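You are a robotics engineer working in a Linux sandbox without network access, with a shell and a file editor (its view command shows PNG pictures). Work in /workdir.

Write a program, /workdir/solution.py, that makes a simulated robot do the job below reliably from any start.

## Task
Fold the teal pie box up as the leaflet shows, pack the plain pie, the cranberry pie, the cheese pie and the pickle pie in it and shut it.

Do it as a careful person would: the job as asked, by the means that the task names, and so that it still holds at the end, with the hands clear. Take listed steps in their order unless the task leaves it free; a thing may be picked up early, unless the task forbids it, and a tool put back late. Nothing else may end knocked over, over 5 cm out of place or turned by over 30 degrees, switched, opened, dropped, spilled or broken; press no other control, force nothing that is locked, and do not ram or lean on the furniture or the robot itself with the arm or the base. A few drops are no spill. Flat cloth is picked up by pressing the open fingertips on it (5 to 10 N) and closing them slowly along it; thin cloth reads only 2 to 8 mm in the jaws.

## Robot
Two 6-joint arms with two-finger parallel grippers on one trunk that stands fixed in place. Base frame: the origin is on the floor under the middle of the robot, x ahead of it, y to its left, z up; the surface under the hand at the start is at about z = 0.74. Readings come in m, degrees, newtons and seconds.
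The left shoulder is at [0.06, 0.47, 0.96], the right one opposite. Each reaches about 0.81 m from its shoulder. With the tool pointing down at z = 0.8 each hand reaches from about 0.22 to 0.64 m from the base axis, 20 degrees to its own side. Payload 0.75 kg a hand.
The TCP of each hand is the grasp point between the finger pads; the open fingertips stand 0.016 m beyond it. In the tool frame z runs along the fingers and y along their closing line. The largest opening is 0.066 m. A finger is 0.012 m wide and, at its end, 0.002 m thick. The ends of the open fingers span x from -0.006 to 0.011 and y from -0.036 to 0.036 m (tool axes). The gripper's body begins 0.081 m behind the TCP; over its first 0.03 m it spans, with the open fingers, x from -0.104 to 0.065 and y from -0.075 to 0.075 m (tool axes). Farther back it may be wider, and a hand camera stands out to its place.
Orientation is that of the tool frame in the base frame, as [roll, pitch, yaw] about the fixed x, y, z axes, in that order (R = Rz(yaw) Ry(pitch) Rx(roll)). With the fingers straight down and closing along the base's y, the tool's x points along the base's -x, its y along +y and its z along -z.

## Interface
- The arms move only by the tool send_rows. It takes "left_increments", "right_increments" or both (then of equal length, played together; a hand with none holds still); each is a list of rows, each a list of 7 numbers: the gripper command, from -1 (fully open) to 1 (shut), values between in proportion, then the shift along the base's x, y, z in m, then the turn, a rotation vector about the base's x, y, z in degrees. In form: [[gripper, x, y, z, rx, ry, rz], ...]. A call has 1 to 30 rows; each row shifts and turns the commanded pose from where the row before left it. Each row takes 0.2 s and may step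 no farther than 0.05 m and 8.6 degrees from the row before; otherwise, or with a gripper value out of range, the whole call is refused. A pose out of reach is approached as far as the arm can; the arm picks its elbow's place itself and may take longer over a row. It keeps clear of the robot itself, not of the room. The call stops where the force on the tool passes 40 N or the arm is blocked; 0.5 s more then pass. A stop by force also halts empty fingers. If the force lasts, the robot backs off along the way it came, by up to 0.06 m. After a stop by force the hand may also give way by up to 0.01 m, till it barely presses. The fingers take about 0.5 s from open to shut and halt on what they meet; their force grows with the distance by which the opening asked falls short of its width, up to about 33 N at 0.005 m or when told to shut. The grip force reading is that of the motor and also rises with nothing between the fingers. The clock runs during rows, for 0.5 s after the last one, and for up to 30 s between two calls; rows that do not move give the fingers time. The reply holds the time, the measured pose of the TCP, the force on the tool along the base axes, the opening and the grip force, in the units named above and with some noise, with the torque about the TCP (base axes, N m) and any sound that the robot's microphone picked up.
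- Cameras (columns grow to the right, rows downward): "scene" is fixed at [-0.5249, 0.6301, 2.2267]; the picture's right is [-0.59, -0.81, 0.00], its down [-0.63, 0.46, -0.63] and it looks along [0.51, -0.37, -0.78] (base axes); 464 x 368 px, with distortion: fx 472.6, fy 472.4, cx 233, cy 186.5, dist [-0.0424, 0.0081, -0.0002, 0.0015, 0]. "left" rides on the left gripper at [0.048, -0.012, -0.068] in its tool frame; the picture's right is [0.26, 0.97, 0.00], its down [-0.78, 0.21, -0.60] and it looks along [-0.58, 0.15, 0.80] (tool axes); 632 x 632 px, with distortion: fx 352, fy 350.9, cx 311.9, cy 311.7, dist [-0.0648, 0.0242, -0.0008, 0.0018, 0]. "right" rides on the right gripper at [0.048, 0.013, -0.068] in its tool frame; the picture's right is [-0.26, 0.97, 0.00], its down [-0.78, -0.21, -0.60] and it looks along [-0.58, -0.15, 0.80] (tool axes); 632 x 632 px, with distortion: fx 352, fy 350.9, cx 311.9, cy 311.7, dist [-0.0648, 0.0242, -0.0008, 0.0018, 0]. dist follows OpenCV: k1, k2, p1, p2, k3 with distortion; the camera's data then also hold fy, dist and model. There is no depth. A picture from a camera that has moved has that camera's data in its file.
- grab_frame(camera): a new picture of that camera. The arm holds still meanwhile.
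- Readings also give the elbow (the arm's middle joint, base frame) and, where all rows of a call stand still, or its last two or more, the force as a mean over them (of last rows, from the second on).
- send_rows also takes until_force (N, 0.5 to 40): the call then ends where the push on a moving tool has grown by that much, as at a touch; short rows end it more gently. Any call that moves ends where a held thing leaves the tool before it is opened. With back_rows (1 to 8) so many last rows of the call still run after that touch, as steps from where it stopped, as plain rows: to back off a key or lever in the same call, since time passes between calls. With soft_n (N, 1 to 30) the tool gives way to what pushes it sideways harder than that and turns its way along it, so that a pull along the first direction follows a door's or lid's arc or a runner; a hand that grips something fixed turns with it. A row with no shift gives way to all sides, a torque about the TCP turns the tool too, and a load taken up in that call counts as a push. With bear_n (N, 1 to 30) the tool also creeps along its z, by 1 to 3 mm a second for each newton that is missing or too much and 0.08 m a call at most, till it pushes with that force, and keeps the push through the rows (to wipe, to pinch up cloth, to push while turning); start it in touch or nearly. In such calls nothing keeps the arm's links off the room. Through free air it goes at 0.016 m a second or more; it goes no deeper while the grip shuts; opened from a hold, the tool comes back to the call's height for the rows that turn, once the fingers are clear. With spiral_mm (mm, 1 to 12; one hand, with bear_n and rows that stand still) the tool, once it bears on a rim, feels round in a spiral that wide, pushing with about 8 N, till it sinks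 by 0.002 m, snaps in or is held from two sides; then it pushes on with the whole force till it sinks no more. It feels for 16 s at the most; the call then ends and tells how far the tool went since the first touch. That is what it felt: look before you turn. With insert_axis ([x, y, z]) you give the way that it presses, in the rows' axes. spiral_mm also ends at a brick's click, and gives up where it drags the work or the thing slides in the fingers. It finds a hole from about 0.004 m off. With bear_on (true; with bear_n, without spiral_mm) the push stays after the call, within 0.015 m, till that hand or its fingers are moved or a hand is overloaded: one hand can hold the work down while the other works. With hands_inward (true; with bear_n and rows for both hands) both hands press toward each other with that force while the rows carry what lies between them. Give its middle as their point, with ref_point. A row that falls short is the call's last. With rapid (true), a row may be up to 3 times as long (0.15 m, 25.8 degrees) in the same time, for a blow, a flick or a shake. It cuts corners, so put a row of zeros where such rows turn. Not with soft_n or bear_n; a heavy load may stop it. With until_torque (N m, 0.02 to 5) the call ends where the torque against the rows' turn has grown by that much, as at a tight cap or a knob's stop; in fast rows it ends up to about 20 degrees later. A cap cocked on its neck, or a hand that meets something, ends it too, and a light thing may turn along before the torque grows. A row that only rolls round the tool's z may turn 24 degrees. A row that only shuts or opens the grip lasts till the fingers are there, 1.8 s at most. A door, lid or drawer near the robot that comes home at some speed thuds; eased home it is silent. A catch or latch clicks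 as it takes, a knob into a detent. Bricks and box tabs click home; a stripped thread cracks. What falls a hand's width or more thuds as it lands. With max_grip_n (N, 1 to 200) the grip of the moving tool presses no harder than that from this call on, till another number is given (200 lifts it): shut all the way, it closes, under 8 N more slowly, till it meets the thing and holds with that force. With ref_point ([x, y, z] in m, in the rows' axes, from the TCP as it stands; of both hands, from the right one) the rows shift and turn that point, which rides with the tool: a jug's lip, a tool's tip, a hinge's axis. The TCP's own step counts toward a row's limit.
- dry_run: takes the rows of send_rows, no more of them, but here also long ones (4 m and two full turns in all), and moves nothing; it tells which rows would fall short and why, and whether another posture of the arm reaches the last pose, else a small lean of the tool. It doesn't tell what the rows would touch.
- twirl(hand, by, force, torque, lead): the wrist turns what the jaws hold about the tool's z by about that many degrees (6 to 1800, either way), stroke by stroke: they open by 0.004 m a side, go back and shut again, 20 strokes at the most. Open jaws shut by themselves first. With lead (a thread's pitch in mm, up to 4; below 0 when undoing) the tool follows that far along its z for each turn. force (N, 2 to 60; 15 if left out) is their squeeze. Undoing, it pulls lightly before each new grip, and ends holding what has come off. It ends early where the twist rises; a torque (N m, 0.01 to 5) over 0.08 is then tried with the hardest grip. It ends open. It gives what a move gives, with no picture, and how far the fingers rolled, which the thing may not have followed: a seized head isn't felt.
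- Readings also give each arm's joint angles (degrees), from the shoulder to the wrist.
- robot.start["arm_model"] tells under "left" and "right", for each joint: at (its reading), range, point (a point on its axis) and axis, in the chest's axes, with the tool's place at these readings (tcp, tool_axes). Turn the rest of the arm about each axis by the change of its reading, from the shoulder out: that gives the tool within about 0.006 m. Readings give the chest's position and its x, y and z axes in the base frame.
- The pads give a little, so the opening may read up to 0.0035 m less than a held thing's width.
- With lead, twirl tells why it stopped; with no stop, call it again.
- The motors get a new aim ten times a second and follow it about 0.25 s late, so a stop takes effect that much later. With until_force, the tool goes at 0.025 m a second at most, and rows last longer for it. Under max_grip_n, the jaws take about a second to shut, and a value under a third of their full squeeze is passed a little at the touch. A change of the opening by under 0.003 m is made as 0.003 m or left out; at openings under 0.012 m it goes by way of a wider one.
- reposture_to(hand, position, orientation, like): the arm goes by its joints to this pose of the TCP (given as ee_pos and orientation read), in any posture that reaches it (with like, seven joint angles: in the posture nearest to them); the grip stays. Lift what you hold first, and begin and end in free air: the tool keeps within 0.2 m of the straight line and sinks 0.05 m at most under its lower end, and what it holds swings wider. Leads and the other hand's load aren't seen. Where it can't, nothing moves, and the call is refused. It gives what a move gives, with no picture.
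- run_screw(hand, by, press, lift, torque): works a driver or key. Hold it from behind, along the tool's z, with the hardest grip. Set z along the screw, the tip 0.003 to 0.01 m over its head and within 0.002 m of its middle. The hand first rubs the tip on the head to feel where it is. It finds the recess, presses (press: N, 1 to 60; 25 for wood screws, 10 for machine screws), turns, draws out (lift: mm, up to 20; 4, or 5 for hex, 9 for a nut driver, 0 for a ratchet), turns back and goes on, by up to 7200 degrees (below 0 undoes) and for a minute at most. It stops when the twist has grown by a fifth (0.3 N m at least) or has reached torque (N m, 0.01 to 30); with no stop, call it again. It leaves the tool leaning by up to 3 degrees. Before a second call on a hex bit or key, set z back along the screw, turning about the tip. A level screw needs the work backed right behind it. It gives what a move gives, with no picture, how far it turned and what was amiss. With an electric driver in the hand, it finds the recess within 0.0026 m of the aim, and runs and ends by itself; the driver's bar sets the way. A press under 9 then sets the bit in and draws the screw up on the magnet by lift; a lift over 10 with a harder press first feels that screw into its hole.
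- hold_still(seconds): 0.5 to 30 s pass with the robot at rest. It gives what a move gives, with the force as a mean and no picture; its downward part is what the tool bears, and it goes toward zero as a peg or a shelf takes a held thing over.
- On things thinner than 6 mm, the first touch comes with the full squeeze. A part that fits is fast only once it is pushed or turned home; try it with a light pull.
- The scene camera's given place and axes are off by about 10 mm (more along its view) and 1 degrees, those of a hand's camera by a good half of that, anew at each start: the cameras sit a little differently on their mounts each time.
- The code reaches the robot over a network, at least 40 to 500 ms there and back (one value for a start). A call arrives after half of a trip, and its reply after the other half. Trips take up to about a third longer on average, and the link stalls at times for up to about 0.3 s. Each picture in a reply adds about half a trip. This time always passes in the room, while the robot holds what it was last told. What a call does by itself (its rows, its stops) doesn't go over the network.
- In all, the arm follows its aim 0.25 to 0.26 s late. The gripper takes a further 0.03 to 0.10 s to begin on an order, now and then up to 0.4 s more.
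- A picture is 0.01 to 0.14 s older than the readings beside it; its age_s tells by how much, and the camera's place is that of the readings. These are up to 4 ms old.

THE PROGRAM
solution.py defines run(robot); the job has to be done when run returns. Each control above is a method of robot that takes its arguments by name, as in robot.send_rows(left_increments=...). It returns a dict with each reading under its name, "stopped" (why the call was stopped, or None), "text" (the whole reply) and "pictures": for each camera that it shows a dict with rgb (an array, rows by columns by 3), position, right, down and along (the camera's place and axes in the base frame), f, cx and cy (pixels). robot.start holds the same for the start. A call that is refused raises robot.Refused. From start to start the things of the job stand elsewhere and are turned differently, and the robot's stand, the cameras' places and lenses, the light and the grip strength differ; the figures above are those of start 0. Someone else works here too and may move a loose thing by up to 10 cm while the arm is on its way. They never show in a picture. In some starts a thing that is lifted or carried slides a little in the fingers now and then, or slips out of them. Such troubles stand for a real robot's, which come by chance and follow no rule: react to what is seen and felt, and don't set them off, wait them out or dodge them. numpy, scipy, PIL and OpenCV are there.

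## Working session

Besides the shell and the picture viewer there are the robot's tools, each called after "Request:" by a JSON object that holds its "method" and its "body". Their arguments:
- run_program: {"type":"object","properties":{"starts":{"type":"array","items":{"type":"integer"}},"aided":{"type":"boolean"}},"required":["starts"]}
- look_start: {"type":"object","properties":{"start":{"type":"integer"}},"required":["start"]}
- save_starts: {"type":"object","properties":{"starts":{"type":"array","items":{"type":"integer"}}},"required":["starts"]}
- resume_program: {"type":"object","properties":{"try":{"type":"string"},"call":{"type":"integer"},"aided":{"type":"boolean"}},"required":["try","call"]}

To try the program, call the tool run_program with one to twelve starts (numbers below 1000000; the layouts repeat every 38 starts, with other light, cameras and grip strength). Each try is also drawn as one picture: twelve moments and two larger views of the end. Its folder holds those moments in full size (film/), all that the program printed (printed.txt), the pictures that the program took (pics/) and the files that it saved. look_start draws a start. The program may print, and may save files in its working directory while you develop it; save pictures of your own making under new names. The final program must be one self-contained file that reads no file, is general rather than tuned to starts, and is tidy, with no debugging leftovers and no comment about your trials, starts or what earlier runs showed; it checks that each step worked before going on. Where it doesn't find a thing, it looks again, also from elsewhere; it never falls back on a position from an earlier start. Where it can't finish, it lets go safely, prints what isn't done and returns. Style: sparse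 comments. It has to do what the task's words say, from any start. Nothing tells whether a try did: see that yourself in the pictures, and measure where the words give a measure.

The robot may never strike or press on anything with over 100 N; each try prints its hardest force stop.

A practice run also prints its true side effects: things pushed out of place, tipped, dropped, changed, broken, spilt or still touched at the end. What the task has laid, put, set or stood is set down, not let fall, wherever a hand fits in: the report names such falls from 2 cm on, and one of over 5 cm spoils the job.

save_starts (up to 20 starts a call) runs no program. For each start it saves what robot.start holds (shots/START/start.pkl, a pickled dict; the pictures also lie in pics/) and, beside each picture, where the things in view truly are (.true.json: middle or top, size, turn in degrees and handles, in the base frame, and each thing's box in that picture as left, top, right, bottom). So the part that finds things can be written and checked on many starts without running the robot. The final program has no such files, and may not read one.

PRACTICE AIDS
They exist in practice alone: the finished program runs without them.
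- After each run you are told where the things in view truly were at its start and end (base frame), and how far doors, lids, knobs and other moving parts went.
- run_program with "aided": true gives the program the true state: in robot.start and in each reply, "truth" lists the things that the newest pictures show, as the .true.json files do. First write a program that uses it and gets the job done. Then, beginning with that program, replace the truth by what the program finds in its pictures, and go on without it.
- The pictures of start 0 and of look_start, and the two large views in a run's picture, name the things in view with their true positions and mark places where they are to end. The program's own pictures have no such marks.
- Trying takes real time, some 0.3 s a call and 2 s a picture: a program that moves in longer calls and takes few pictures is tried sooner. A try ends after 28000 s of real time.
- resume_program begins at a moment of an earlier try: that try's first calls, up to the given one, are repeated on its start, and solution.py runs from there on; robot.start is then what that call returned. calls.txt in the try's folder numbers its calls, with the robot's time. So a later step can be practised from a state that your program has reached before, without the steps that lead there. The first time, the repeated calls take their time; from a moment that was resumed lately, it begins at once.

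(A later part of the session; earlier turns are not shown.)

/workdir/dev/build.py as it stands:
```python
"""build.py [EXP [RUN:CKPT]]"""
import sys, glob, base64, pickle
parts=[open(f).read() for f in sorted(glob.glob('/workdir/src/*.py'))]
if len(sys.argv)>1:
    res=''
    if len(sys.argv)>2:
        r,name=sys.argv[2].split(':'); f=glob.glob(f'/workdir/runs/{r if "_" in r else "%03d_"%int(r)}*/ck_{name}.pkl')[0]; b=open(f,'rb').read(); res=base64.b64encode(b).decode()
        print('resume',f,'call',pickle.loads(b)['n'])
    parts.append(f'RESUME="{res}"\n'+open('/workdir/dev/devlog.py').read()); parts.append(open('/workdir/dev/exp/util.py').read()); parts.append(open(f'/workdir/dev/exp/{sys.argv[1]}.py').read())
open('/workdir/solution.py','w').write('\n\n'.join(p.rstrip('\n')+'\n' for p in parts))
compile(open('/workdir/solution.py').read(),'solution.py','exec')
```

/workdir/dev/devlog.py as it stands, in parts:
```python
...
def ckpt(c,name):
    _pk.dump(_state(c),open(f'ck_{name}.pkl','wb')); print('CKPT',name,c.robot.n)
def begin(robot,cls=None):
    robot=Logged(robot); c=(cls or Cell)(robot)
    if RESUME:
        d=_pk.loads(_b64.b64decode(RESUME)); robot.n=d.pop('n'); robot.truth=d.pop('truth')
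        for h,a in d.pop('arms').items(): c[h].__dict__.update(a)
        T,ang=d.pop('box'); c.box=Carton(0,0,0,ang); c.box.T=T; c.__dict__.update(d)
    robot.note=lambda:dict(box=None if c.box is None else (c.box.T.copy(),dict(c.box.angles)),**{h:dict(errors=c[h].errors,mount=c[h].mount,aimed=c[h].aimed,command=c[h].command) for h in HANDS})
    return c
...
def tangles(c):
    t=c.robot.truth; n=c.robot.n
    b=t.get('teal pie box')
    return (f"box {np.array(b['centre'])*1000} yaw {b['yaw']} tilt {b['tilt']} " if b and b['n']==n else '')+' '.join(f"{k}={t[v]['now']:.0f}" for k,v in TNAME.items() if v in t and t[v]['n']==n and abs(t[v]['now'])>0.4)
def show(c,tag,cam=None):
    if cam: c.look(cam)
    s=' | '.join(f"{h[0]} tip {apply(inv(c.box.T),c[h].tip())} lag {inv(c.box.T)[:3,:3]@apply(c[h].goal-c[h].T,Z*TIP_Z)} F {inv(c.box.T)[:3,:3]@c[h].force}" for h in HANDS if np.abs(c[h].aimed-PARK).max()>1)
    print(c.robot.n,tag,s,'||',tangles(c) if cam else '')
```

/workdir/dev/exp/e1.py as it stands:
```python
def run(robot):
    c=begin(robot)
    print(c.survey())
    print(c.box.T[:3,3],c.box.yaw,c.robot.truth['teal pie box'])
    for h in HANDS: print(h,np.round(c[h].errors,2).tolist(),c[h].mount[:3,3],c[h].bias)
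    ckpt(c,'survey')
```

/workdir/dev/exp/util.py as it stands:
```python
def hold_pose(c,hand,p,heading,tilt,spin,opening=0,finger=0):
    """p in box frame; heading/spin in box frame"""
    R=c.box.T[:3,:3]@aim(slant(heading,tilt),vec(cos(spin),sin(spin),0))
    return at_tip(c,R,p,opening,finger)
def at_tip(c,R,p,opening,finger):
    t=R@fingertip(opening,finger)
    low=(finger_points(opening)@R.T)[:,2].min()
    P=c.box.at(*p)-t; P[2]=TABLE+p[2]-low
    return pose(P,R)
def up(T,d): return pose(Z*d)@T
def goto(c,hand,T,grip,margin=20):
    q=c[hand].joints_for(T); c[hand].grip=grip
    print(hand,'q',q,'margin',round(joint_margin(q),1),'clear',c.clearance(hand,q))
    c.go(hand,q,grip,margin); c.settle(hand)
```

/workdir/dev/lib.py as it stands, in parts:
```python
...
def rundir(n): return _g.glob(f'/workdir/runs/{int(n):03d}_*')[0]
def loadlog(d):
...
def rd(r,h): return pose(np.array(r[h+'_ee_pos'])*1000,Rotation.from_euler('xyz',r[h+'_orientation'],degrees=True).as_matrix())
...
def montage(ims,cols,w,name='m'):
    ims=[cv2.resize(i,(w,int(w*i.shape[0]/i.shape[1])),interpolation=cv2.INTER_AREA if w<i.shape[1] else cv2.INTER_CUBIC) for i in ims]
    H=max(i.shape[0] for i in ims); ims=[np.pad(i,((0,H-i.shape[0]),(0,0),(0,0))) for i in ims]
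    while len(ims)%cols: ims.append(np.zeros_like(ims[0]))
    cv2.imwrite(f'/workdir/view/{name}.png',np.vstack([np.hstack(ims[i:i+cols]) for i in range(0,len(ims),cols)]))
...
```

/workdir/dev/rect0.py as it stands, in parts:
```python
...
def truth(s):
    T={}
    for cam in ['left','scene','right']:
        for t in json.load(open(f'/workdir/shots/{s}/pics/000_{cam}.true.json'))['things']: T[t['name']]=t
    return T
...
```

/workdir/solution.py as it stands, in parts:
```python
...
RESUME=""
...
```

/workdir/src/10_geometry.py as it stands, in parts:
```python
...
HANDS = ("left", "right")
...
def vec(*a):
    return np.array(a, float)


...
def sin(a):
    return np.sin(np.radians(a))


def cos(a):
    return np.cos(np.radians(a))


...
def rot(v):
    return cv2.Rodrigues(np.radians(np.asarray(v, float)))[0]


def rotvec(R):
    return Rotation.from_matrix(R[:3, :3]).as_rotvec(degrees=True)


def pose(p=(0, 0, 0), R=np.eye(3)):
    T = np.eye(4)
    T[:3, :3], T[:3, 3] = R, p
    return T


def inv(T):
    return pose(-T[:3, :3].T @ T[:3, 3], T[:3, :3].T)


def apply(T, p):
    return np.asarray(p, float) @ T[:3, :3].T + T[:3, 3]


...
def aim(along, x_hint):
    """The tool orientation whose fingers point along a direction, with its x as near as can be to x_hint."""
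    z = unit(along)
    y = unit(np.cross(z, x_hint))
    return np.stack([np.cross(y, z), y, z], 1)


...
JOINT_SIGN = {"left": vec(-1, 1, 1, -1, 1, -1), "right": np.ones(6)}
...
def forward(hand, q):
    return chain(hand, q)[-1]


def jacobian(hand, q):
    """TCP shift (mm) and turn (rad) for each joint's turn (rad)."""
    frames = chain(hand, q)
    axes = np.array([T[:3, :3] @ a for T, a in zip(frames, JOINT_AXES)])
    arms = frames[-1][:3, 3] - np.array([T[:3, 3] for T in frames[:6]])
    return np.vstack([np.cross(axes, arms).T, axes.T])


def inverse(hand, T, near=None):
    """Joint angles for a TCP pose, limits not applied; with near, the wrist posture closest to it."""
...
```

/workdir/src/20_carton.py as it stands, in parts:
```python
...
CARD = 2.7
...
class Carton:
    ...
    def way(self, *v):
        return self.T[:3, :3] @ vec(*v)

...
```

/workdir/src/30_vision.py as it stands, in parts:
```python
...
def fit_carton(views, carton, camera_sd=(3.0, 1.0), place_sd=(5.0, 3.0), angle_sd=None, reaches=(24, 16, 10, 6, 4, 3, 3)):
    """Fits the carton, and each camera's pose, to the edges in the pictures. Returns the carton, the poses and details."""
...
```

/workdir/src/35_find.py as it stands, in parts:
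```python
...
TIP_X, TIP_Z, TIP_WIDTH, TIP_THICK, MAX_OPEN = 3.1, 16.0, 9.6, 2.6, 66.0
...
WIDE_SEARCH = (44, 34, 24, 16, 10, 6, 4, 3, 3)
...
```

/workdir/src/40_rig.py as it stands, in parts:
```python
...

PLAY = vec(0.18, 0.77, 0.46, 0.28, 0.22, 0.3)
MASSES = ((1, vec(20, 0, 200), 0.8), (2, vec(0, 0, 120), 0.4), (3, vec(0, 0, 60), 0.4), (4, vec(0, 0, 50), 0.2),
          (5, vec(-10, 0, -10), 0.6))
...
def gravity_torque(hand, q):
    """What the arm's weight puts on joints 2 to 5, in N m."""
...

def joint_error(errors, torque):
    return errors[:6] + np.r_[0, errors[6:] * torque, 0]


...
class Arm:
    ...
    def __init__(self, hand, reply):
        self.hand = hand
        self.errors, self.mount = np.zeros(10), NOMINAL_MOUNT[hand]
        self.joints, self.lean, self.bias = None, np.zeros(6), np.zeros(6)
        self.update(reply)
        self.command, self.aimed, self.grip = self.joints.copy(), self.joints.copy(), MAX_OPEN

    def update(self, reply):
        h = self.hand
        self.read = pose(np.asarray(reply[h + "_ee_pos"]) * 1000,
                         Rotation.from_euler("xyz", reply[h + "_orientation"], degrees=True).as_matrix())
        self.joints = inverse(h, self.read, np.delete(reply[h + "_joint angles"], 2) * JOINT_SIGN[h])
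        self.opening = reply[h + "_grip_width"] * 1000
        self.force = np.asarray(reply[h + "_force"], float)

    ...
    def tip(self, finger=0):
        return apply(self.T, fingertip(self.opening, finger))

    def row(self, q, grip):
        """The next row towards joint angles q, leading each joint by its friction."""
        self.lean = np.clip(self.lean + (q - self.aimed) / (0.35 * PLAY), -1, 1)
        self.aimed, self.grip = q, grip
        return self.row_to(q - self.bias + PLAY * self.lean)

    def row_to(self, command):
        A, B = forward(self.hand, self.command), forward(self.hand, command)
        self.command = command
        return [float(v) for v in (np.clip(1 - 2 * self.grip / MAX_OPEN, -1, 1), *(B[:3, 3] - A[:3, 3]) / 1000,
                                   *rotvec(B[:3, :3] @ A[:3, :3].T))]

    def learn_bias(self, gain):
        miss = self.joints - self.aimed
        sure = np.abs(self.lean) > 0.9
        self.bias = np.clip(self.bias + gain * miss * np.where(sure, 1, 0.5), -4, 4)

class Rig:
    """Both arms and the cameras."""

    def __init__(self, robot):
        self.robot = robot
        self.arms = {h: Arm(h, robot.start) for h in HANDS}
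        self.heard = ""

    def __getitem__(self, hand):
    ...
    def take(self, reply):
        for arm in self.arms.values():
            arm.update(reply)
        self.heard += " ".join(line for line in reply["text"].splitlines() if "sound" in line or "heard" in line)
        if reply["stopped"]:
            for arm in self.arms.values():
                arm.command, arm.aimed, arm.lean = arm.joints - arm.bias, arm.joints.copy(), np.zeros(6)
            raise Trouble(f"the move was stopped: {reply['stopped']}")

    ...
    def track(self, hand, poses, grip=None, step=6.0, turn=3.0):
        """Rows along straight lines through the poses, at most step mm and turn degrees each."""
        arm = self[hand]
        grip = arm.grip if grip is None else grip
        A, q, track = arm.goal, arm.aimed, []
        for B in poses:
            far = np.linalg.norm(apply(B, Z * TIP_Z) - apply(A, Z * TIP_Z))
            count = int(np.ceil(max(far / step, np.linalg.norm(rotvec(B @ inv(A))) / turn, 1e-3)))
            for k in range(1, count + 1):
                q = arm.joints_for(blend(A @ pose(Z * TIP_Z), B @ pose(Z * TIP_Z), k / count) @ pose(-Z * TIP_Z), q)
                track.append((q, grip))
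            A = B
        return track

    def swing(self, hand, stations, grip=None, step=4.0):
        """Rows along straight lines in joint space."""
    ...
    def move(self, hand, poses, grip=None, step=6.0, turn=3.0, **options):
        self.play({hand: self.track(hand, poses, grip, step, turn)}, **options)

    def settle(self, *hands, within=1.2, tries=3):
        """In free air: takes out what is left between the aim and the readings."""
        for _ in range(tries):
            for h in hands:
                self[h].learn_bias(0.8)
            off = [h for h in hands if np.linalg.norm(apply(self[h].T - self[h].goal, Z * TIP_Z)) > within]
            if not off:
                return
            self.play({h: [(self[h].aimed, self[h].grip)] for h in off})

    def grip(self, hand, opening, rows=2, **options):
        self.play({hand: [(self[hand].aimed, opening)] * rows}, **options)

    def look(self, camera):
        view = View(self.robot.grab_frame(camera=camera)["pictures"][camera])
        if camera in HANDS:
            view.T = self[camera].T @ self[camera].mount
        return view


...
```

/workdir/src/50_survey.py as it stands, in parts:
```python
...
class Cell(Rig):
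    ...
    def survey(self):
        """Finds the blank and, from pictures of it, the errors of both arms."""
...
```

```bash
cd /workdir && cat > dev/an6.py <<'EOF'
exec(open('/workdir/dev/lib.py').read())
from scipy.optimize import least_squares
for d in sorted(_g.glob('runs/010_*')):
  L=loadlog(d)
  for h in HANDS:
    data=[]; prev=None
    for e in L:
        r=e['reply']
        q=inverse(h,rd(r,h),np.delete(r[h+'_joint angles'],2)*JOINT_SIGN[h])
        if prev is None: st=(r[h+'_ee_pos'],r[h+'_orientation'],gravity_torque(h,q))
        elif h+'_increments' in e['kw'] and len(e['kw'][h+'_increments'])==7:
            cm=e['note'][h]['command']; rows=np.array(e['kw'][h+'_increments'])[-3:]
            T=forward(h,cm); T0=T.copy()
            for w in rows[::-1]: T0=pose(T0[:3,3]-w[1:4]*1000,rot(-w[4:])@T0[:3,:3])
            data.append((e['n'],q,T,cm-inverse(h,T0,cm),np.r_[0,gravity_torque(h,q),0]))
        prev=q
    def dq(x): return np.array([inverse(h,pose(T[:3,3]+x[:3],T[:3,:3]@rot(x[3:6])),q)-q for n,q,T,m,t in data])
    M=np.sign([d[3] for d in data]); G=np.array([d[4] for d in data])
    def res(x): return dq(x)-(M*(x[6:12]+x[12:18]*np.abs(G))+x[18:24]*G)
    s=least_squares(lambda x:np.r_[res(x).ravel(),x*1e-3],np.zeros(24),loss='soft_l1',f_scale=0.2); x=s.x
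    np.set_printoptions(precision=3)
    print(d,h,st,'\n bias',x[:6],'\n a',x[6:12],'b',x[12:18],'\n sag',x[18:24],'rms',res(x).std(0))
    if d.endswith('27') and h=='left':
        D=dq(x)
        np.set_printoptions(precision=2)
        for k in range(0,len(D),2): print(' half',(D[k]-D[k+1])/2*M[k],'mid',(D[k]+D[k+1])/2,'G',G[k][1:5])
EOF
python3 dev/an6.py
```

```text
runs/010_start14 left ([0.3823, 0.1657, 0.9764], [179.4, -0.8, 179.8], array([ 6.835,  3.823, -0.038,  0.032])) 
 bias [ 1.325 -1.252  8.146  0.761 -0.941 -0.016] 
 a [0.134 0.212 0.297 0.215 0.143 0.22 ] b [ 0.     0.089  0.067  0.047  0.153 -0.   ] 
 sag [ 0.    -0.142 -0.148 -0.887 -0.263  0.   ] rms [0.115 0.128 0.222 0.19  0.173 0.242]
runs/010_start14 right ([0.3236, -0.1402, 0.9908], [-179.3, -0.5, -179.8], array([6.372, 3.825, 0.046, 0.027])) 
 bias [ 1.074 -0.001  7.124 -0.855 -0.718  0.004] 
 a [0.151 0.21  0.397 0.221 0.157 0.138] b [ 0.     0.079 -0.008 -0.042  0.005  0.   ] 
 sag [ 0.    -0.151 -0.118 -0.581 -0.597  0.   ] rms [0.101 0.173 0.286 0.224 0.19  0.343]
runs/010_start27 left ([0.2877, 0.0119, 1.0421], [179.0, -0.5, 179.7], array([ 8.32 ,  3.739, -0.051,  0.014])) 
 bias [ 0.18   0.396 10.139  1.198 -0.591  0.026] 
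 a [0.17  0.21  0.089 0.196 0.219 0.198] b [-0.     0.075  0.138 -0.098 -0.065  0.   ] 
 sag [-0.    -0.136 -0.157 -0.646 -0.394  0.   ] rms [0.093 0.167 0.195 0.162 0.179 0.199]
 half [0.25 0.72 0.64 0.14 0.37 0.19] mid [-0.07 -0.74 -0.41  0.03  0.02  0.09] G [4.8  3.49 0.04 0.01]
 half [0.18 0.57 0.55 0.2  0.08 0.15] mid [-0.   -0.74 -0.32  0.18 -0.12  0.09] G [ 4.89  3.44  0.05 -0.  ]
 half [ 0.18  0.36  0.54  0.24  0.06 -0.01] mid [ 0.02 -0.29 -0.52  0.21  0.14 -0.2 ] G [ 3.53  2.79 -0.32 -0.4 ]
 half [0.31 0.36 0.52 0.23 0.13 0.35] mid [ 0.02 -0.65 -0.43  0.04  0.15 -0.05] G [ 3.55  2.78 -0.32 -0.4 ]
 half [0.18 0.49 0.55 0.02 0.2  0.26] mid [ 0.08 -0.7  -0.38  0.   -0.09  0.02] G [4.64 3.06 0.16 0.03]
 half [0.19 0.58 0.39 0.11 0.23 0.38] mid [ 0.03 -0.69 -0.45  0.04  0.05 -0.03] G [4.69 2.99 0.16 0.02]
 half [0.17 0.69 0.43 0.26 0.08 0.17] mid [ 0.09 -0.82 -0.34 -0.25  0.1   0.13] G [ 5.11  3.37  0.23 -0.15]
 half [0.16 0.65 0.62 0.12 0.24 0.33] mid [-0.   -0.67 -0.52 -0.21  0.08 -0.14] G [ 5.05  3.33  0.22 -0.16]
 half [0.15 0.75 0.4  0.22 0.3  0.17] mid [ 0.18 -0.9  -0.8  -0.1   0.25  0.17] G [ 7.59  3.76 -0.    0.03]
 half [ 0.15  0.68  0.3   0.33 -0.03  0.3 ] mid [ 0.1  -1.09 -0.58 -0.03  0.01 -0.02] G [7.59 3.75 0.   0.02]
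 half [0.12 0.9  0.61 0.27 0.21 0.03] mid [ 0.03 -1.   -0.69  0.14  0.29 -0.03] G [ 8.09  3.21 -0.16 -0.33]
 half [0.2  0.61 0.86 0.06 0.47 0.12] mid [ 0.03 -0.92 -0.52  0.27  0.02  0.25] G [ 8.03  3.18 -0.15 -0.34]
 half [0.12 0.75 0.61 0.03 0.37 0.22] mid [-0.02 -0.86 -0.6   0.11  0.05 -0.16] G [6.08 3.67 0.15 0.03]
 half [ 0.18  0.52  0.59  0.09  0.19 -0.11] mid [ 0.07 -0.62 -0.69 -0.08 -0.09  0.  ] G [6.11 3.71 0.15 0.04]
 half [ 0.11  0.71  0.68  0.17  0.12 -0.07] mid [-0.12 -1.2  -0.72  0.41  0.2  -0.19] G [ 8.74  4.09 -0.28  0.28]
 half [ 0.12  0.76  0.59 -0.04  0.16  0.35] mid [ 0.08 -1.22 -0.7   0.03 -0.13  0.14] G [ 8.77  4.01 -0.28  0.25]
 half [ 0.13  0.94  0.44 -0.1   0.12  0.12] mid [-0.02 -1.56 -0.3   0.09 -0.33 -0.04] G [ 9.82  4.18 -0.21  0.34]
 half [ 0.12  1.24  0.78  0.39  0.32 -0.06] mid [ 0.02 -1.43 -0.52  0.12 -0.14  0.34] G [ 9.8   4.18 -0.21  0.35]
 half [-0.13 -0.11  0.68  0.28  0.27  0.16] mid [ 0.16 -0.05 -0.83  0.28  0.24 -0.32] G [ 9.79  4.18 -0.21  0.35]
 half [ 0.05  0.66 -0.1   0.21  0.08  0.17] mid [-0.31 -0.69 -0.85  0.17  0.09 -0.33] G [ 4.95  2.6  -0.29 -0.46]Traceback (most recent call last):
  File "/workdir/dev/an6.py", line 26, in <module>
    for k in range(0,len(D),2): print(' half',(D[k]-D[k+1])/2*M[k],'mid',(D[k]+D[k+1])/2,'G',G[k][1:5])
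                                                    ~^^^^^
IndexError: index 41 is out of bounds for axis 0 with size 41
```

```bash
cd /workdir && cat > dev/an6.py <<'EOF'
exec(open('/workdir/dev/lib.py').read())
from scipy.optimize import least_squares
np.set_printoptions(precision=3)
ALL=[]
for d in sorted(_g.glob('runs/010_*')):
  L=loadlog(d)
  for h in HANDS:
    data=[]; prev=None
    for e in L:
        r=e['reply']
        q=inverse(h,rd(r,h),np.delete(r[h+'_joint angles'],2)*JOINT_SIGN[h])
        if prev is None: q0=q; R0=rd(r,h)[:3,:3]; g0=np.r_[0,gravity_torque(h,q),0]
        elif h+'_increments' in e['kw'] and len(e['kw'][h+'_increments'])==7 and np.abs(q-prev).max()<3:
            cm=e['note'][h]['command']; rows=np.array(e['kw'][h+'_increments'])[-3:]
            T=forward(h,cm); T0=T.copy()
            for w in rows[::-1]: T0=pose(T0[:3,3]-w[1:4]*1000,rot(-w[4:])@T0[:3,:3])
            data.append((e['n'],q,T,cm-inverse(h,T0,cm),np.r_[0,gravity_torque(h,q),0]))
        prev=q
    Rn=R0.T@rot(Y*180)
    def dq(x): return np.array([inverse(h,pose(T[:3,3]+x[:3],T[:3,:3]@Rn@rot(x[3:6])),q)-q for n,q,T,m,t in data])
    M=np.sign([d[3] for d in data]); G=np.array([d[4] for d in data])
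    A=vec(.15,.21,.27,.2,.17,.2);B=vec(0,.08,.07,0,0,0);S=vec(0,-.145,-.145,-.6,-.4,0)
    def res(x): return dq(x)-(M*(A+B*np.abs(G))*(1+x[6:12])+S*G*(1+np.r_[0,x[12:14],0,0,0]))
    s=least_squares(lambda x:np.r_[res(x).ravel(),x*1e-3],np.zeros(14),loss='soft_l1',f_scale=0.2); x=s.x
    pred=forward(h,q0+S*g0)
    print(d[5:],h,'bias',x[:6],'pred',pred[:3,3]-forward(h,q0)[:3,3],rotvec(pred[:3,:3].T@rot(Y*180)),'\n   fr',x[6:12],'sag',x[12:],'rms',res(x).std(0))
    E=np.array([np.radians(jacobian(h,dd[1])[:3])@r for dd,r in zip(data,res(x))]); print('   cart rms',E.std(0))
EOF
python3 dev/an6.py
```

```text
010_start14 left bias [ 1.27  -1.332  8.223  0.155 -0.14   0.19 ] pred [ 1.544 -1.346 10.546] [-0.449  0.352 -0.209] 
   fr [-0.083  0.072  0.016  0.161  0.006  0.137] sag [-0.019  0.04 ] rms [0.111 0.126 0.221 0.192 0.179 0.236]
   cart rms [0.598 0.574 0.701]
010_start14 right bias [ 1.098 -0.017  7.094 -0.156 -0.216 -0.198] pred [1.206 1.358 9.694] [0.444 0.454 0.206] 
   fr [ 0.009 -0.005 -0.287  0.051 -0.07  -0.299] sag [ 0.043 -0.198] rms [0.101 0.172 0.286 0.224 0.195 0.342]
   cart rms [0.543 0.675 1.158]
010_start27 left bias [ 0.056  0.535 10.18   0.202 -0.09   0.33 ] pred [-0.223  0.68  13.495] [-0.554  0.314 -0.296] 
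   fr [ 0.146 -0.029  0.115 -0.095  0.257  0.025] sag [-0.033  0.001] rms [0.094 0.166 0.177 0.161 0.172 0.201]
   cart rms [0.628 0.558 0.932]
010_start27 right bias [ 1.121 -0.681  3.448  0.133 -0.029 -0.008] pred [1.342 0.108 5.225] [-0.108  0.255  0.   ] 
   fr [-0.046  0.006 -0.065  0.106 -0.151 -0.093] sag [0.001 0.084] rms [0.082 0.194 0.343 0.187 0.177 0.201]
   cart rms [0.484 0.878 0.699]
010_start3 left bias [ 0.763 -1.514 11.511  0.338 -0.164  0.334] pred [ 0.959 -1.827 15.197] [-0.772  0.408 -0.302] 
   fr [-0.08   0.073 -0.1    0.048  0.03   0.156] sag [ 0.046 -0.179] rms [0.102 0.126 0.179 0.147 0.162 0.195]
   cart rms [0.476 0.425 0.748]
010_start3 right bias [ 1.998 -0.053  4.163 -0.019 -0.189 -0.068] pred [2.35  0.577 6.029] [0.081 0.429 0.103] 
   fr [ 0.015 -0.003 -0.139  0.133  0.044 -0.161] sag [0.021 0.058] rms [0.092 0.159 0.29  0.176 0.186 0.219]
   cart rms [0.545 0.707 0.557]
```

```bash
cd /workdir && python3 - <<'EOF'
s=open('src/40_rig.py').read()
s=s.replace("PLAY = vec(0.18, 0.77, 0.46, 0.28, 0.22, 0.3)\n","FRICTION, LOAD_FRICTION = vec(0.15, 0.21, 0.26, 0.2, 0.17, 0.18), vec(0, 0.08, 0.065, 0, 0, 0)\nSAG = vec(0, 0.146, 0.143, 0.6, 0.4, 0)\n")
s=s.replace('''def joint_error(errors''','''def lead(hand, q, lean):
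    """How far the command has to be ahead of the joints, given the way (-1 to 1) each one last moved."""
    load = np.r_[0, gravity_torque(hand, q), 0]
    return lean * (FRICTION + LOAD_FRICTION * np.abs(load)) - SAG * load


def joint_error(errors''')
s=s.replace('''        self.joints, self.lean, self.bias = None, np.zeros(6), np.zeros(6)
        self.update(reply)
        self.command, self.aimed, self.grip = self.joints.copy(), self.joints.copy(), MAX_OPEN
''','''        self.update(reply)
        self.aimed, self.lean, self.grip = self.joints, np.zeros(6), MAX_OPEN
        self.command = self.joints + 0.75 * lead(hand, self.joints, 0)
''')
a=s.index("    def row(self, q, grip):"); b=s.index("class Rig:")
s=s[:a]+'''    def row(self, q, grip):
        """The next row towards joint angles q, leading each joint by its friction and sag."""
        self.lean = np.clip(self.lean + (q - self.aimed) / 0.06, -1, 1)
        A = forward(self.hand, self.command)
        self.aimed, self.grip, self.command = q, grip, q + lead(self.hand, q, self.lean)
        B = forward(self.hand, self.command)
        return [float(v) for v in (np.clip(1 - 2 * grip / MAX_OPEN, -1, 1), *(B[:3, 3] - A[:3, 3]) / 1000,
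                                   *rotvec(B[:3, :3] @ A[:3, :3].T))]

    def recount(self, gain):
        """In free air: corrects what is believed of the command by where the joints came to rest."""
        self.command = self.command + gain * (self.joints - self.aimed)


'''+s[b:]
s=s.replace("arm.command, arm.aimed, arm.lean = arm.joints - arm.bias, arm.joints.copy(), np.zeros(6)","arm.command, arm.aimed, arm.lean = arm.joints + lead(arm.hand, arm.joints, 0), arm.joints, np.zeros(6)")
a=s.index("    def settle("); b=s.index("    def grip(")
s=s[:a]+s[b:]
s=s.replace('''            a = b
        return track
''','''            a = b
        before = track[-2][0] if len(track) > 1 else arm.aimed
        return track[:-1] + [(before + (a - before) * t, grip) for t in (0.6, 0.9, 1)]
''')
open('src/40_rig.py','w').write(s)
s=open('dev/exp/util.py').read()
s=s.replace("; c.settle(hand)","")
open('dev/exp/util.py','w').write(s)
s=open('dev/exp/e1.py').read()
s=s.replace(",c[h].bias","")
open('dev/exp/e1.py','w').write(s)
EOF
cat > dev/exp/e2.py <<'EOF'
def run(robot):
    c=begin(robot)
    if not RESUME: print(c.survey()); ckpt(c,'survey')
    H=hold_pose(c,'right',(-30,10,CARD),80,22,0)
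    goto(c,'right',up(H,25),0); show(c,'above')
    for d in (5,0,-5,-10):
        c.move('right',[up(H,d)],step=4); show(c,f'press {d}')
    R=c.box.T[:3,:3]@rot(Y*20)@rot(-X*38)@aim(-Z,-Y)
    f=1 if (R[:,1]@c.box.way(1,0,0))>0 else -1
    O=50
    P=lambda x,z: at_tip(c,R,(x,20,z),O,f)
    goto(c,'left',P(142,20),O); show(c,'above','left')
    c.move('left',[P(142,-2)],step=4); show(c,'down','left')
    c.move('left',[P(132,-2)],step=3); show(c,'touch','left')
    c.move('left',[P(127,-1)],step=2); show(c,'preload','left')
    ckpt(c,'pre')
    for a in (10,20,35,50,70,90):
        r=40
        c.move('left',[P(86.5+r*cos(a),r*sin(a))],step=2); show(c,f'arc {a}','left')
    c.look('scene')
    c.move('left',[P(125,70)],step=5); show(c,'off','left')
EOF
python3 - <<'EOF'
s=open('/workdir/dev/devlog.py').read()
s=s.replace("tip {apply(inv(c.box.T),c[h].tip())}","tip {apply(inv(c.box.T),c[h].tip(FING.get(h,0)))}").replace("def show(","FING={}\ndef show(")
open('/workdir/dev/devlog.py','w').write(s)
s=open('/workdir/dev/exp/util.py').read()
open('/workdir/dev/exp/util.py','w').write(s)
s=open('/workdir/dev/exp/e2.py').read()
s=s.replace("    O=50\n","    O=50; FING['left']=f\n")
open('/workdir/dev/exp/e2.py','w').write(s)
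EOF
python3 dev/build.py e2
```

```text
(no output)
```

Request:
{"method": "run_program", "body": {"starts": [27], "aided": true}}

```text
start 27: the program ran to its end; ended at 121 s after 58 calls; force stops 0; side effects: pie box is still touched; picture: runs/011_start27/film.png
truly, at the start (base frame, m): teal pie box middle [0.365, 0.06, 0.741], turned -12.0 degrees; plain pie middle [0.466, -0.345, 0.76], turned 100.0 degrees; teal pie box inside top [0.366, 0.062, 0.743], turned -12.0 degrees; cranberry pie middle [0.45, -0.258, 0.76], turned 140.0 degrees; cheese pie middle [0.379, -0.36, 0.76], turned -180.0 degrees; pickle pie middle [0.363, -0.274, 0.76], turned -140.0 degrees; teal pie box left front ear middle [0.235, -0.032, 0.741], turned to -0.0 degrees (shut 90.0, open 0.0); teal pie box left side middle [0.258, 0.082, 0.741], turned to 0.0 degrees (shut 90.0, open 0.0); teal pie box front wall middle [0.342, -0.052, 0.741], turned to -0.0 degrees (shut 90.0, open 0.0); teal pie box wall top middle [0.337, -0.077, 0.741], turned to 0.0 degrees (shut 90.0, open 0.0); teal pie box inner wall middle [0.332, -0.102, 0.741], turned to 0.0 degrees (shut 90.0, open 0.0); pie tray middle [0.415, -0.309, 0.744], turned 100.0 degrees; teal pie box right front ear middle [0.449, -0.076, 0.741], turned to -0.0 degrees (shut 90.0, open 0.0); teal pie box left back ear middle [0.281, 0.194, 0.741], turned to 0.0 degrees (shut 90.0, open 0.0); teal pie box right side middle [0.472, 0.039, 0.741], turned to 0.0 degrees (shut 90.0, open 0.0); teal pie box back wall middle [0.388, 0.172, 0.741], turned to -0.0 degrees (shut 90.0, open 0.0)
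truly, at the end (base frame, m): teal pie box middle [0.364, 0.067, 0.741], turned -11.0 degrees; plain pie middle [0.466, -0.345, 0.76], turned 100.0 degrees; teal pie box inside top [0.364, 0.069, 0.743], turned -11.0 degrees; cranberry pie middle [0.45, -0.258, 0.76], turned 140.0 degrees; cheese pie middle [0.379, -0.36, 0.76], turned -180.0 degrees; teal pie box left side middle [0.257, 0.087, 0.742], turned to 0.0 degrees (shut 90.0, open 0.0); teal pie box right side middle [0.471, 0.047, 0.742], turned to 0.6 degrees (shut 90.0, open 0.0); teal pie box back wall middle [0.385, 0.179, 0.742], turned to 0.0 degrees (shut 90.0, open 0.0); teal pie box front wall middle [0.343, -0.045, 0.742], turned to 0.0 degrees (shut 90.0, open 0.0); teal pie box right back ear middle [0.492, 0.158, 0.742], turned to 0.0 degrees (shut 90.0, open 0.0); teal pie box left back ear middle [0.278, 0.199, 0.742], turned to 0.0 degrees (shut 90.0, open 0.0); teal pie box left front ear middle [0.235, -0.028, 0.742], turned to 0.0 degrees (shut 90.0, open 0.0); teal pie box wall top middle [0.338, -0.071, 0.742], turned to -0.0 degrees (shut 90.0, open 0.0); teal pie box right front ear middle [0.449, -0.068, 0.742], turned to 0.0 degrees (shut 90.0, open 0.0); teal pie box inner wall middle [0.333, -0.096, 0.742], turned to -0.0 degrees (shut 90.0, open 0.0); pie box leaflet middle [0.679, 0.113, 0.873], turned -100.0 degrees
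truly, parts that move: teal pie box left front ear turns from 90 (shut) to 0 (open) degrees: -0 at the start, -0 to -0 on the way, 0 at the end; teal pie box left side turns from 90 (shut) to 0 (open) degrees: 0 at the start, 0 to 0 on the way, 0 at the end; teal pie box front wall turns from 90 (shut) to 0 (open) degrees: -0 at the start, -0 to -0 on the way, 0 at the end; teal pie box wall top turns from 90 (shut) to 0 (open) degrees: 0 at the start, 0 to 0 on the way, -0 at the end; teal pie box inner wall turns from 90 (shut) to 0 (open) degrees: 0 at the start, 0 to 0 on the way, -0 at the end; teal pie box right front ear turns from 90 (shut) to 0 (open) degrees: -0 at the start, -0 to -0 on the way, 0 at the end; teal pie box left back ear turns from 90 (shut) to 0 (open) degrees: 0 at the start, 0 to 0 on the way, 0 at the end; teal pie box right side turns from 90 (shut) to 0 (open) degrees: 0 at the start, 0 to 4.8 on the way, 0.6 at the end
ag [-0.5 -1.  -1.3] F [-1.9 -7.1  2.9] || 
32 press 0 r tip [-29.4  11.8   6.1] lag [-0.6 -1.8 -2.1] F [-1.8 -3.5  2.5] || 
33 press -5 r tip [-29.6  12.8   4.3] lag [-0.4 -2.8 -5.3] F [-1.8 -7.5  6.1] || 
34 press -10 r tip [-28.9  14.5   4.2] lag [ -1.1  -4.5 -10.2] F [-2.3 -8.5 10.2] || 
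left q [ -28.5   67.    40.8  -47.2   79.9 -104.8] margin 3.0 clear [20.]
37 above l tip [143.3  20.3  23.6] lag [-1.4 -0.2  0.2] F [-10.9   3.4   1.8] | r tip [-28.8  15.3   4.2] lag [ -1.2  -5.3 -10.2] F [-1.9 -6.6  9.4] || box [367.  64. 741.] yaw -12.0 tilt 0 
39 down l tip [141.6  19.6   5.4] lag [ 0.1  0.4 -3.5] F [-10.7   4.4   6.1] | r tip [-28.6  15.5   4.1] lag [ -1.4  -5.5 -10.1] F [-2.1 -4.7  9.2] || box [367.  64. 741.] yaw -12.0 tilt 0 
41 touch l tip [134.9  21.4   5.3] lag [-2.8 -1.4 -3.5] F [12.  -3.5 -2.7] | r tip [-28.7  15.6   4.1] lag [ -1.3  -5.6 -10.1] F [-1.8 -6.1 10.3] || box [367.  64. 741.] yaw -12.0 tilt 0 
43 preload l tip [131.7  23.3   5.6] lag [-4.3 -3.2 -2.7] F [14.6 -4.  -3.9] | r tip [-29.7  16.2   4.3] lag [ -0.3  -6.2 -10.4] F [-1.1 -4.1  7.1] || box [366.  65. 741.] yaw -11.0 tilt 0 
CKPT pre 43
45 arc 10 l tip [129.6  25.4   9.2] lag [-3.3 -5.1  1.4] F [14.2 -3.7 -6.1] | r tip [-31.2  17.2   4.3] lag [  1.2  -7.2 -10.4] F [-2.1 -3.4  7.6] || box [364.  66. 742.] yaw -11.0 tilt 0 side+=5
47 arc 20 l tip [123.5  19.6  17.3] lag [0.5 0.3 0.1] F [11.1 -4.3 -3.6] | r tip [-31.6  17.3   4.3] lag [  1.6  -7.3 -10.4] F [-1.2 -3.7  6.9] || box [364.  67. 741.] yaw -11.0 tilt 0 side+=1
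49 arc 35 l tip [120.2  20.   28.3] lag [-1.   0.1 -1.5] F [11.3 -2.8 -4.6] | r tip [-31.5  17.4   4.2] lag [  1.5  -7.4 -10.3] F [-0.9 -3.7  9. ] || box [364.  67. 741.] yaw -11.0 tilt 0 side+=1
51 arc 50 l tip [112.   20.8  35.4] lag [ 0.2 -0.7 -1. ] F [ 9.9 -2.8 -3.5] | r tip [-31.5  17.4   4.2] lag [  1.5  -7.4 -10.3] F [-2.8 -4.9  8.6] || box [364.  67. 741.] yaw -11.0 tilt 0 side+=1
53 arc 70 l tip [100.3  20.3  42.1] lag [-0.1 -0.3 -0.7] F [10.2 -3.1 -2.9] | r tip [-31.5  17.5   4.2] lag [  1.5  -7.5 -10.3] F [-1.2 -4.4  8.7] || box [364.  67. 741.] yaw -11.0 tilt 0 side+=1
55 arc 90 l tip [86.6 19.6 45.2] lag [-0.1  0.4 -1.4] F [ 9.2 -3.  -3.7] | r tip [-31.4  17.6   4.2] lag [  1.4  -7.5 -10.3] F [-1.7 -2.9  8.8] || box [364.  67. 741.] yaw -11.0 tilt 0 side+=1
58 off l tip [123.9  19.7  74.8] lag [ 1.1  0.4 -1. ] F [-8.8  2.3  1. ] | r tip [-31.4  17.7   4.2] lag [  1.4  -7.6 -10.3] F [-1.3 -4.6  9.8] || box [364.  67. 741.] yaw -11.0 tilt 0 side+=1
```

```bash
cd /workdir && head -12 $(ls -d runs/* | tail -1)/printed.txt
```

```text
[0.9 1.6 1.7 1.9 3.5 1.2 1.3 1.8 2.5 2.9 2.2 1.6]
CKPT survey 28
right q [  62.7   49.9   67.6    2.9   41.4 -107.4] margin 20.1 clear [25.]
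30 above r tip [-28.2  12.2  33. ] lag [-1.8 -2.2 -4. ] F [ 0.2 -1.   1.9] || 
31 press 5 r tip [-29.5  11.   10.2] lag [-0.5 -1.  -1.3] F [-1.9 -7.1  2.9] || 
32 press 0 r tip [-29.4  11.8   6.1] lag [-0.6 -1.8 -2.1] F [-1.8 -3.5  2.5] || 
33 press -5 r tip [-29.6  12.8   4.3] lag [-0.4 -2.8 -5.3] F [-1.8 -7.5  6.1] || 
34 press -10 r tip [-28.9  14.5   4.2] lag [ -1.1  -4.5 -10.2] F [-2.3 -8.5 10.2] || 
left q [ -28.5   67.    40.8  -47.2   79.9 -104.8] margin 3.0 clear [20.]
37 above l tip [143.3  20.3  23.6] lag [-1.4 -0.2  0.2] F [-10.9   3.4   1.8] | r tip [-28.8  15.3   4.2] lag [ -1.2  -5.3 -10.2] F [-1.9 -6.6  9.4] || box [367.  64. 741.] yaw -12.0 tilt 0 
39 down l tip [141.6  19.6   5.4] lag [ 0.1  0.4 -3.5] F [-10.7   4.4   6.1] | r tip [-28.6  15.5   4.1] lag [ -1.4  -5.5 -10.1] F [-2.1 -4.7  9.2] || box [367.  64. 741.] yaw -12.0 tilt 0 
41 touch l tip [134.9  21.4   5.3] lag [-2.8 -1.4 -3.5] F [12.  -3.5 -2.7] | r tip [-28.7  15.6   4.1] lag [ -1.3  -5.6 -10.1] F [-1.8 -6.1 10.3] || box [367.  64. 741.] yaw -12.0 tilt 0 
```

```bash
cd /workdir && cat >> dev/exp/util.py <<'EOF'
def relook(c,hand,angle_sd=None,pr=True):
    v=c.look(hand)
    b,(T,),info=fit_carton([v],c.box,(1.0,0.2),(8.0,4.0),angle_sd,reaches=WIDE_SEARCH[1:])
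    if pr: print('  relook',b.T[:2,3],round(b.yaw,1),'hits',info['hits'],info['found'],'cam',T[:3,3]-v.T[:3,3],{k:round(b.angles[k]) for k in (angle_sd or {})},'||',tangles(c))
    c.box=b
def tr(c,cam,tag=''):
    c.look(cam); print(c.robot.n,tag,'||',tangles(c))
EOF
cat > dev/exp/e2.py <<'EOF'
def run(robot):
    c=begin(robot)
    H=hold_pose(c,'right',(-30,10,CARD),80,18,0)
    goto(c,'right',up(H,25),0)
    c.move('right',[up(H,-20)],step=5); show(c,f'press')
    for lean,pre,step in ((20,8,3),(10,8,3),(30,8,3),(20,12,3),(20,12,8)):
        R=c.box.T[:3,:3]@rot(Y*lean)@rot(-X*42)@aim(-Z,-Y)
        f=1 if (R[:,1]@c.box.way(1,0,0))>0 else -1
        O=50; FING['left']=f
        P=lambda x,z: at_tip(c,R,(x,30,z),O,f)
        c.box.angles['side+']=0
        goto(c,'left',P(142,30),O); relook(c,'left')
        c.move('left',[P(140,-3),P(132-pre,-3)],step=4); show(c,f'lean {lean} pre {pre}')
        r=45.3-pre
        c.move('left',[P(86.5+r*cos(a),45*sin(a)) for a in (0,10,20,30)],step=step); show(c,f'arc','left')
        c.move('left',[P(145,30)],step=5); tr(c,'left','off')
        if c.robot.truth['right side']['now']>4: break
EOF
python3 dev/build.py e2 11:survey
```

```text
resume /workdir/runs/011_start27/ck_survey.pkl call 28
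```

Request:
{"method": "resume_program", "body": {"try": "011_start27", "call": 28, "aided": true}}

```text
start 27: the program ran to its end; ended at 147 s after 39 calls; force stops 0; side effects: pie box is still touched; picture: runs/012_start27/film.png
truly, at the start (base frame, m): teal pie box middle [0.365, 0.06, 0.741], turned -12.0 degrees; plain pie middle [0.466, -0.345, 0.76], turned 100.0 degrees; teal pie box inside top [0.366, 0.062, 0.743], turned -12.0 degrees; cranberry pie middle [0.45, -0.258, 0.76], turned 140.0 degrees; cheese pie middle [0.379, -0.36, 0.76], turned -180.0 degrees; pickle pie middle [0.363, -0.274, 0.76], turned -140.0 degrees; teal pie box left front ear middle [0.235, -0.032, 0.741], turned to -0.0 degrees (shut 90.0, open 0.0); teal pie box left side middle [0.258, 0.082, 0.741], turned to 0.0 degrees (shut 90.0, open 0.0); teal pie box front wall middle [0.342, -0.052, 0.741], turned to -0.0 degrees (shut 90.0, open 0.0); teal pie box wall top middle [0.337, -0.077, 0.741], turned to 0.0 degrees (shut 90.0, open 0.0); teal pie box inner wall middle [0.332, -0.102, 0.741], turned to 0.0 degrees (shut 90.0, open 0.0); pie tray middle [0.415, -0.309, 0.744], turned 100.0 degrees; teal pie box right front ear middle [0.449, -0.076, 0.741], turned to -0.0 degrees (shut 90.0, open 0.0); teal pie box left back ear middle [0.281, 0.194, 0.741], turned to 0.0 degrees (shut 90.0, open 0.0); teal pie box right side middle [0.472, 0.039, 0.741], turned to 0.0 degrees (shut 90.0, open 0.0); teal pie box back wall middle [0.388, 0.172, 0.741], turned to -0.0 degrees (shut 90.0, open 0.0)
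truly, at the end (base frame, m): teal pie box middle [0.355, 0.086, 0.741], turned -3.0 degrees; plain pie middle [0.466, -0.345, 0.76], turned 100.0 degrees; teal pie box inside top [0.355, 0.088, 0.743], turned -3.0 degrees; cranberry pie middle [0.45, -0.258, 0.76], turned 140.0 degrees; cheese pie middle [0.379, -0.36, 0.76], turned -180.0 degrees; teal pie box right side middle [0.464, 0.081, 0.741], turned to -0.0 degrees (shut 90.0, open 0.0); teal pie box left side middle [0.246, 0.091, 0.742], turned to 0.4 degrees (shut 90.0, open 0.0); teal pie box right back ear middle [0.469, 0.195, 0.742], turned to 0.0 degrees (shut 90.0, open 0.0); teal pie box back wall middle [0.36, 0.2, 0.742], turned to 0.0 degrees (shut 90.0, open 0.0); teal pie box front wall middle [0.35, -0.028, 0.742], turned to 0.1 degrees (shut 90.0, open 0.0); teal pie box left back ear middle [0.251, 0.205, 0.742], turned to 0.0 degrees (shut 90.0, open 0.0); teal pie box left front ear middle [0.241, -0.026, 0.742], turned to 0.0 degrees (shut 90.0, open 0.0); teal pie box wall top middle [0.349, -0.054, 0.742], turned to -0.0 degrees (shut 90.0, open 0.0); teal pie box right front ear middle [0.459, -0.035, 0.742], turned to 0.0 degrees (shut 90.0, open 0.0); teal pie box inner wall middle [0.347, -0.079, 0.742], turned to -0.0 degrees (shut 90.0, open 0.0); pie box leaflet middle [0.679, 0.113, 0.873], turned -100.0 degrees
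truly, parts that move: teal pie box left front ear turns from 90 (shut) to 0 (open) degrees: -0 at the start, -0 to -0 on the way, 0 at the end; teal pie box left side turns from 90 (shut) to 0 (open) degrees: 0 at the start, 0 to 0.4 on the way, 0.4 at the end; teal pie box front wall turns from 90 (shut) to 0 (open) degrees: -0 at the start, -0 to 0.1 on the way, 0.1 at the end; teal pie box wall top turns from 90 (shut) to 0 (open) degrees: 0 at the start, 0 to 0 on the way, -0 at the end; teal pie box inner wall turns from 90 (shut) to 0 (open) degrees: 0 at the start, 0 to 0 on the way, -0 at the end; teal pie box right front ear turns from 90 (shut) to 0 (open) degrees: -0 at the start, -0 to -0 on the way, 0 at the end; teal pie box left back ear turns from 90 (shut) to 0 (open) degrees: 0 at the start, 0 to 0 on the way, 0 at the end; teal pie box right side turns from 90 (shut) to 0 (open) degrees: 0 at the start, 0 to 13.1 on the way, -0 at the end
2] F [ 9.4 -3.3 -4.4] | r tip [-33.   12.6   4.1] lag [  0.4 -13.5 -20.4] F [-2.3 -7.3 16.3] || box [369.  74. 741.] yaw -10.0 tilt 0 
39 off || box [369.  74. 741.] yaw -10.0 tilt 0 
left q [-26.2  56.7  61.3 -52.1  66.2 -88.3] margin 13.3 clear [29.4]
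  relook [368.1  75.7] -9.9 hits 71 74 cam [ 0.  -0.1 -0.2] {} || box [369.  74. 741.] yaw -10.0 tilt 0 
42 lean 10 pre 8 l tip [131.4  32.5   6.1] lag [-6.8 -2.3 -5. ] F [13.  -3.9 -3.8] | r tip [-31.1  10.1   4.2] lag [  0.7 -14.  -20.5] F [-2.  -5.1 15.2] || 
44 arc l tip [118.9  29.5  27.4] lag [-0.1  0.5 -1.2] F [ 8.7 -2.6 -3.9] | r tip [-33.5  11.2   4.3] lag [  3.  -15.1 -20.5] F [-1.9 -3.2 15.9] || box [367.  77. 741.] yaw -9.0 tilt 0 
46 off || box [367.  77. 741.] yaw -9.0 tilt 0 
left q [ -24.1   70.7   34.6  -52.5   89.9 -110.6] margin -0.7 clear [29.4]
  relook [366.1  78.1] -8.4 hits 103 112 cam [ 0.  -0.  -0.8] {} || box [367.  77. 741.] yaw -9.0 tilt 0 
49 lean 30 pre 8 l tip [137.4  28.   11.8] lag [-13.5   2.  -10.7] F [ 3.9 -0.7  0.2] | r tip [-30.8   9.9   4.3] lag [  2.5 -15.2 -20.5] F [-1.7 -1.8 12.9] || 
51 arc l tip [130.   33.1  21.1] lag [-11.5  -2.8   4.9] F [11.7 -3.4 -4.6] | r tip [-31.1  10.2   4.3] lag [  2.9 -15.4 -20.5] F [-1.8 -2.1 14.2] || box [367.  78. 741.] yaw -9.0 tilt 0 side+=1
53 off || box [367.  78. 741.] yaw -9.0 tilt 0 side+=1
left q [-24.4  59.2  56.7 -52.2  74.3 -97.2] margin 10.8 clear [29.6]
  relook [365.8  79. ] -8.1 hits 100 106 cam [ 0.  -0.  -0.5] {} || box [367.  78. 741.] yaw -9.0 tilt 0 side+=1
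56 lean 20 pre 12 l tip [132.   35.4   5.3] lag [-11.4  -4.8  -4.1] F [15.4 -4.6 -0.5] | r tip [-31.1   9.9   4.1] lag [  3.2 -15.9 -20.3] F [-1.9 -1.6 15.2] || 
58 arc l tip [122.8  45.2  14.9] lag [ -6.9 -14.1  10.9] F [15.  -1.1 -6.8] | r tip [-35.7  11.5   4.3] lag [  7.8 -17.4 -20.5] F [-2.6 -0.8 15.4] || box [360.  82. 742.] yaw -5.0 tilt 0 side+=13
60 off || box [360.  82. 741.] yaw -5.0 tilt 0 
left q [-24.3  58.7  57.7 -52.4  73.8 -97. ] margin 11.3 clear [29.6]
  relook [359.5  83.4] -4.9 hits 108 113 cam [ 0.1 -0.1 -0.7] {} || box [360.  82. 741.] yaw -5.0 tilt 0 
63 lean 20 pre 12 l tip [130.7  33.6   5.5] lag [-9.9 -3.  -4.4] F [15.  -5.  -1.7] | r tip [-29.6  10.1   4. ] lag [  8.1 -18.3 -20.2] F [-3.3 -0.9 15.4] || 
65 arc l tip [111.3  31.3  16.7] lag [ 3.9 -1.1  9.1] F [ 7.2 -3.2 -3.6] | r tip [-32.4  11.1   4. ] lag [ 11.  -19.3 -20.2] F [-3.1  0.7 12.8] || box [355.  86. 741.] yaw -3.0 tilt 0 
67 off || box [355.  86. 741.] yaw -3.0 tilt 0
```

```bash
cd /workdir && head -8 runs/012*/printed.txt; python3 - <<'EOF'
exec(open('/workdir/dev/lib.py').read())
L=loadlog(rundir(12))
ims=[p['rgb'][...,::-1] for e in L[1:] for k,p in e['reply'].get('pictures',{}).items()]
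montage([ims[i] for i in (1,7,10,13)],2,632)
print([e['reply']['text'] for e in L if e['n']==49][0])
EOF
```

```text
right q [  62.9   52.3   61.7    1.9   48.8 -106.6] margin 17.7 clear [25.]
31 press r tip [-28.5  19.7   4.1] lag [ -1.5  -9.7 -20.3] F [ -4.  -14.3  19.1] || 
left q [ -26.6   63.8   47.3  -51.2   78.  -100.4] margin 6.2 clear [29.6]
  relook [369.5  71.5] -11.3 hits 98 104 cam [-0.1 -0.2 -0.8] {} || box [370.  70. 741.] yaw -12.0 tilt 0 
35 lean 20 pre 8 l tip [131.7  33.    6.2] lag [-7.2 -2.7 -5. ] F [16.2 -3.3 -4.2] | r tip [-31.4  11.7   4.2] lag [ -1.1 -12.5 -20.4] F [-2.5 -7.9 16.1] || 
37 arc l tip [119.   29.3  26.7] lag [-0.2  0.7 -0.2] F [ 9.4 -3.3 -4.4] | r tip [-33.   12.6   4.1] lag [  0.4 -13.5 -20.4] F [-2.3 -7.3 16.3] || box [369.  74. 741.] yaw -10.0 tilt 0 
39 off || box [369.  74. 741.] yaw -10.0 tilt 0 
left q [-26.2  56.7  61.3 -52.1  66.2 -88.3] margin 13.3 clear [29.4]
clock: 121.2
left_ee_pos: [0.5009, 0.1006, 0.7836]
left_orientation: [138.8, -38.4, -70.6]
left_force: [3.8, -1.3, 0.2]
left_moment: [-0.07, 0.11, -0.08]
left_grip_width: 0.0499
left_finger_force: 0.0
left_joint angles: [24.0, 70.6, 0.0, 39.3, 52.6, 87.1, 107.1]
left_elbow: [0.3369, 0.3471, 1.0029]
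left hand out of reach, approached as far as the arm can: row 7 (row 7: joint 2 at its end (1 is at the shoulder); short by 0.005 m and 0.0 degrees)
right_ee_pos: [0.3316, 0.0873, 0.7585]
right_orientation: [-160.4, -3.7, -11.4]
right_force: [-1.9, -1.5, 12.9]
right_moment: [0.0, 0.02, 0.06]
right_grip_width: 0.0
right_finger_force: 21.8
right_joint angles: [63.5, 56.2, 0.0, 59.7, 2.3, 44.3, -107.1]
right_elbow: [0.1857, -0.2169, 1.077]
left joints allow a turn about the tool's z of: [280.0, -60.0]
chest position: [-0.0002, -0.0001, 0.96]
chest axes: [[1.0, 0.0, 0.0002], [0.0, 1.0, 0.0001], [-0.0002, -0.0001, 1.0]]
```

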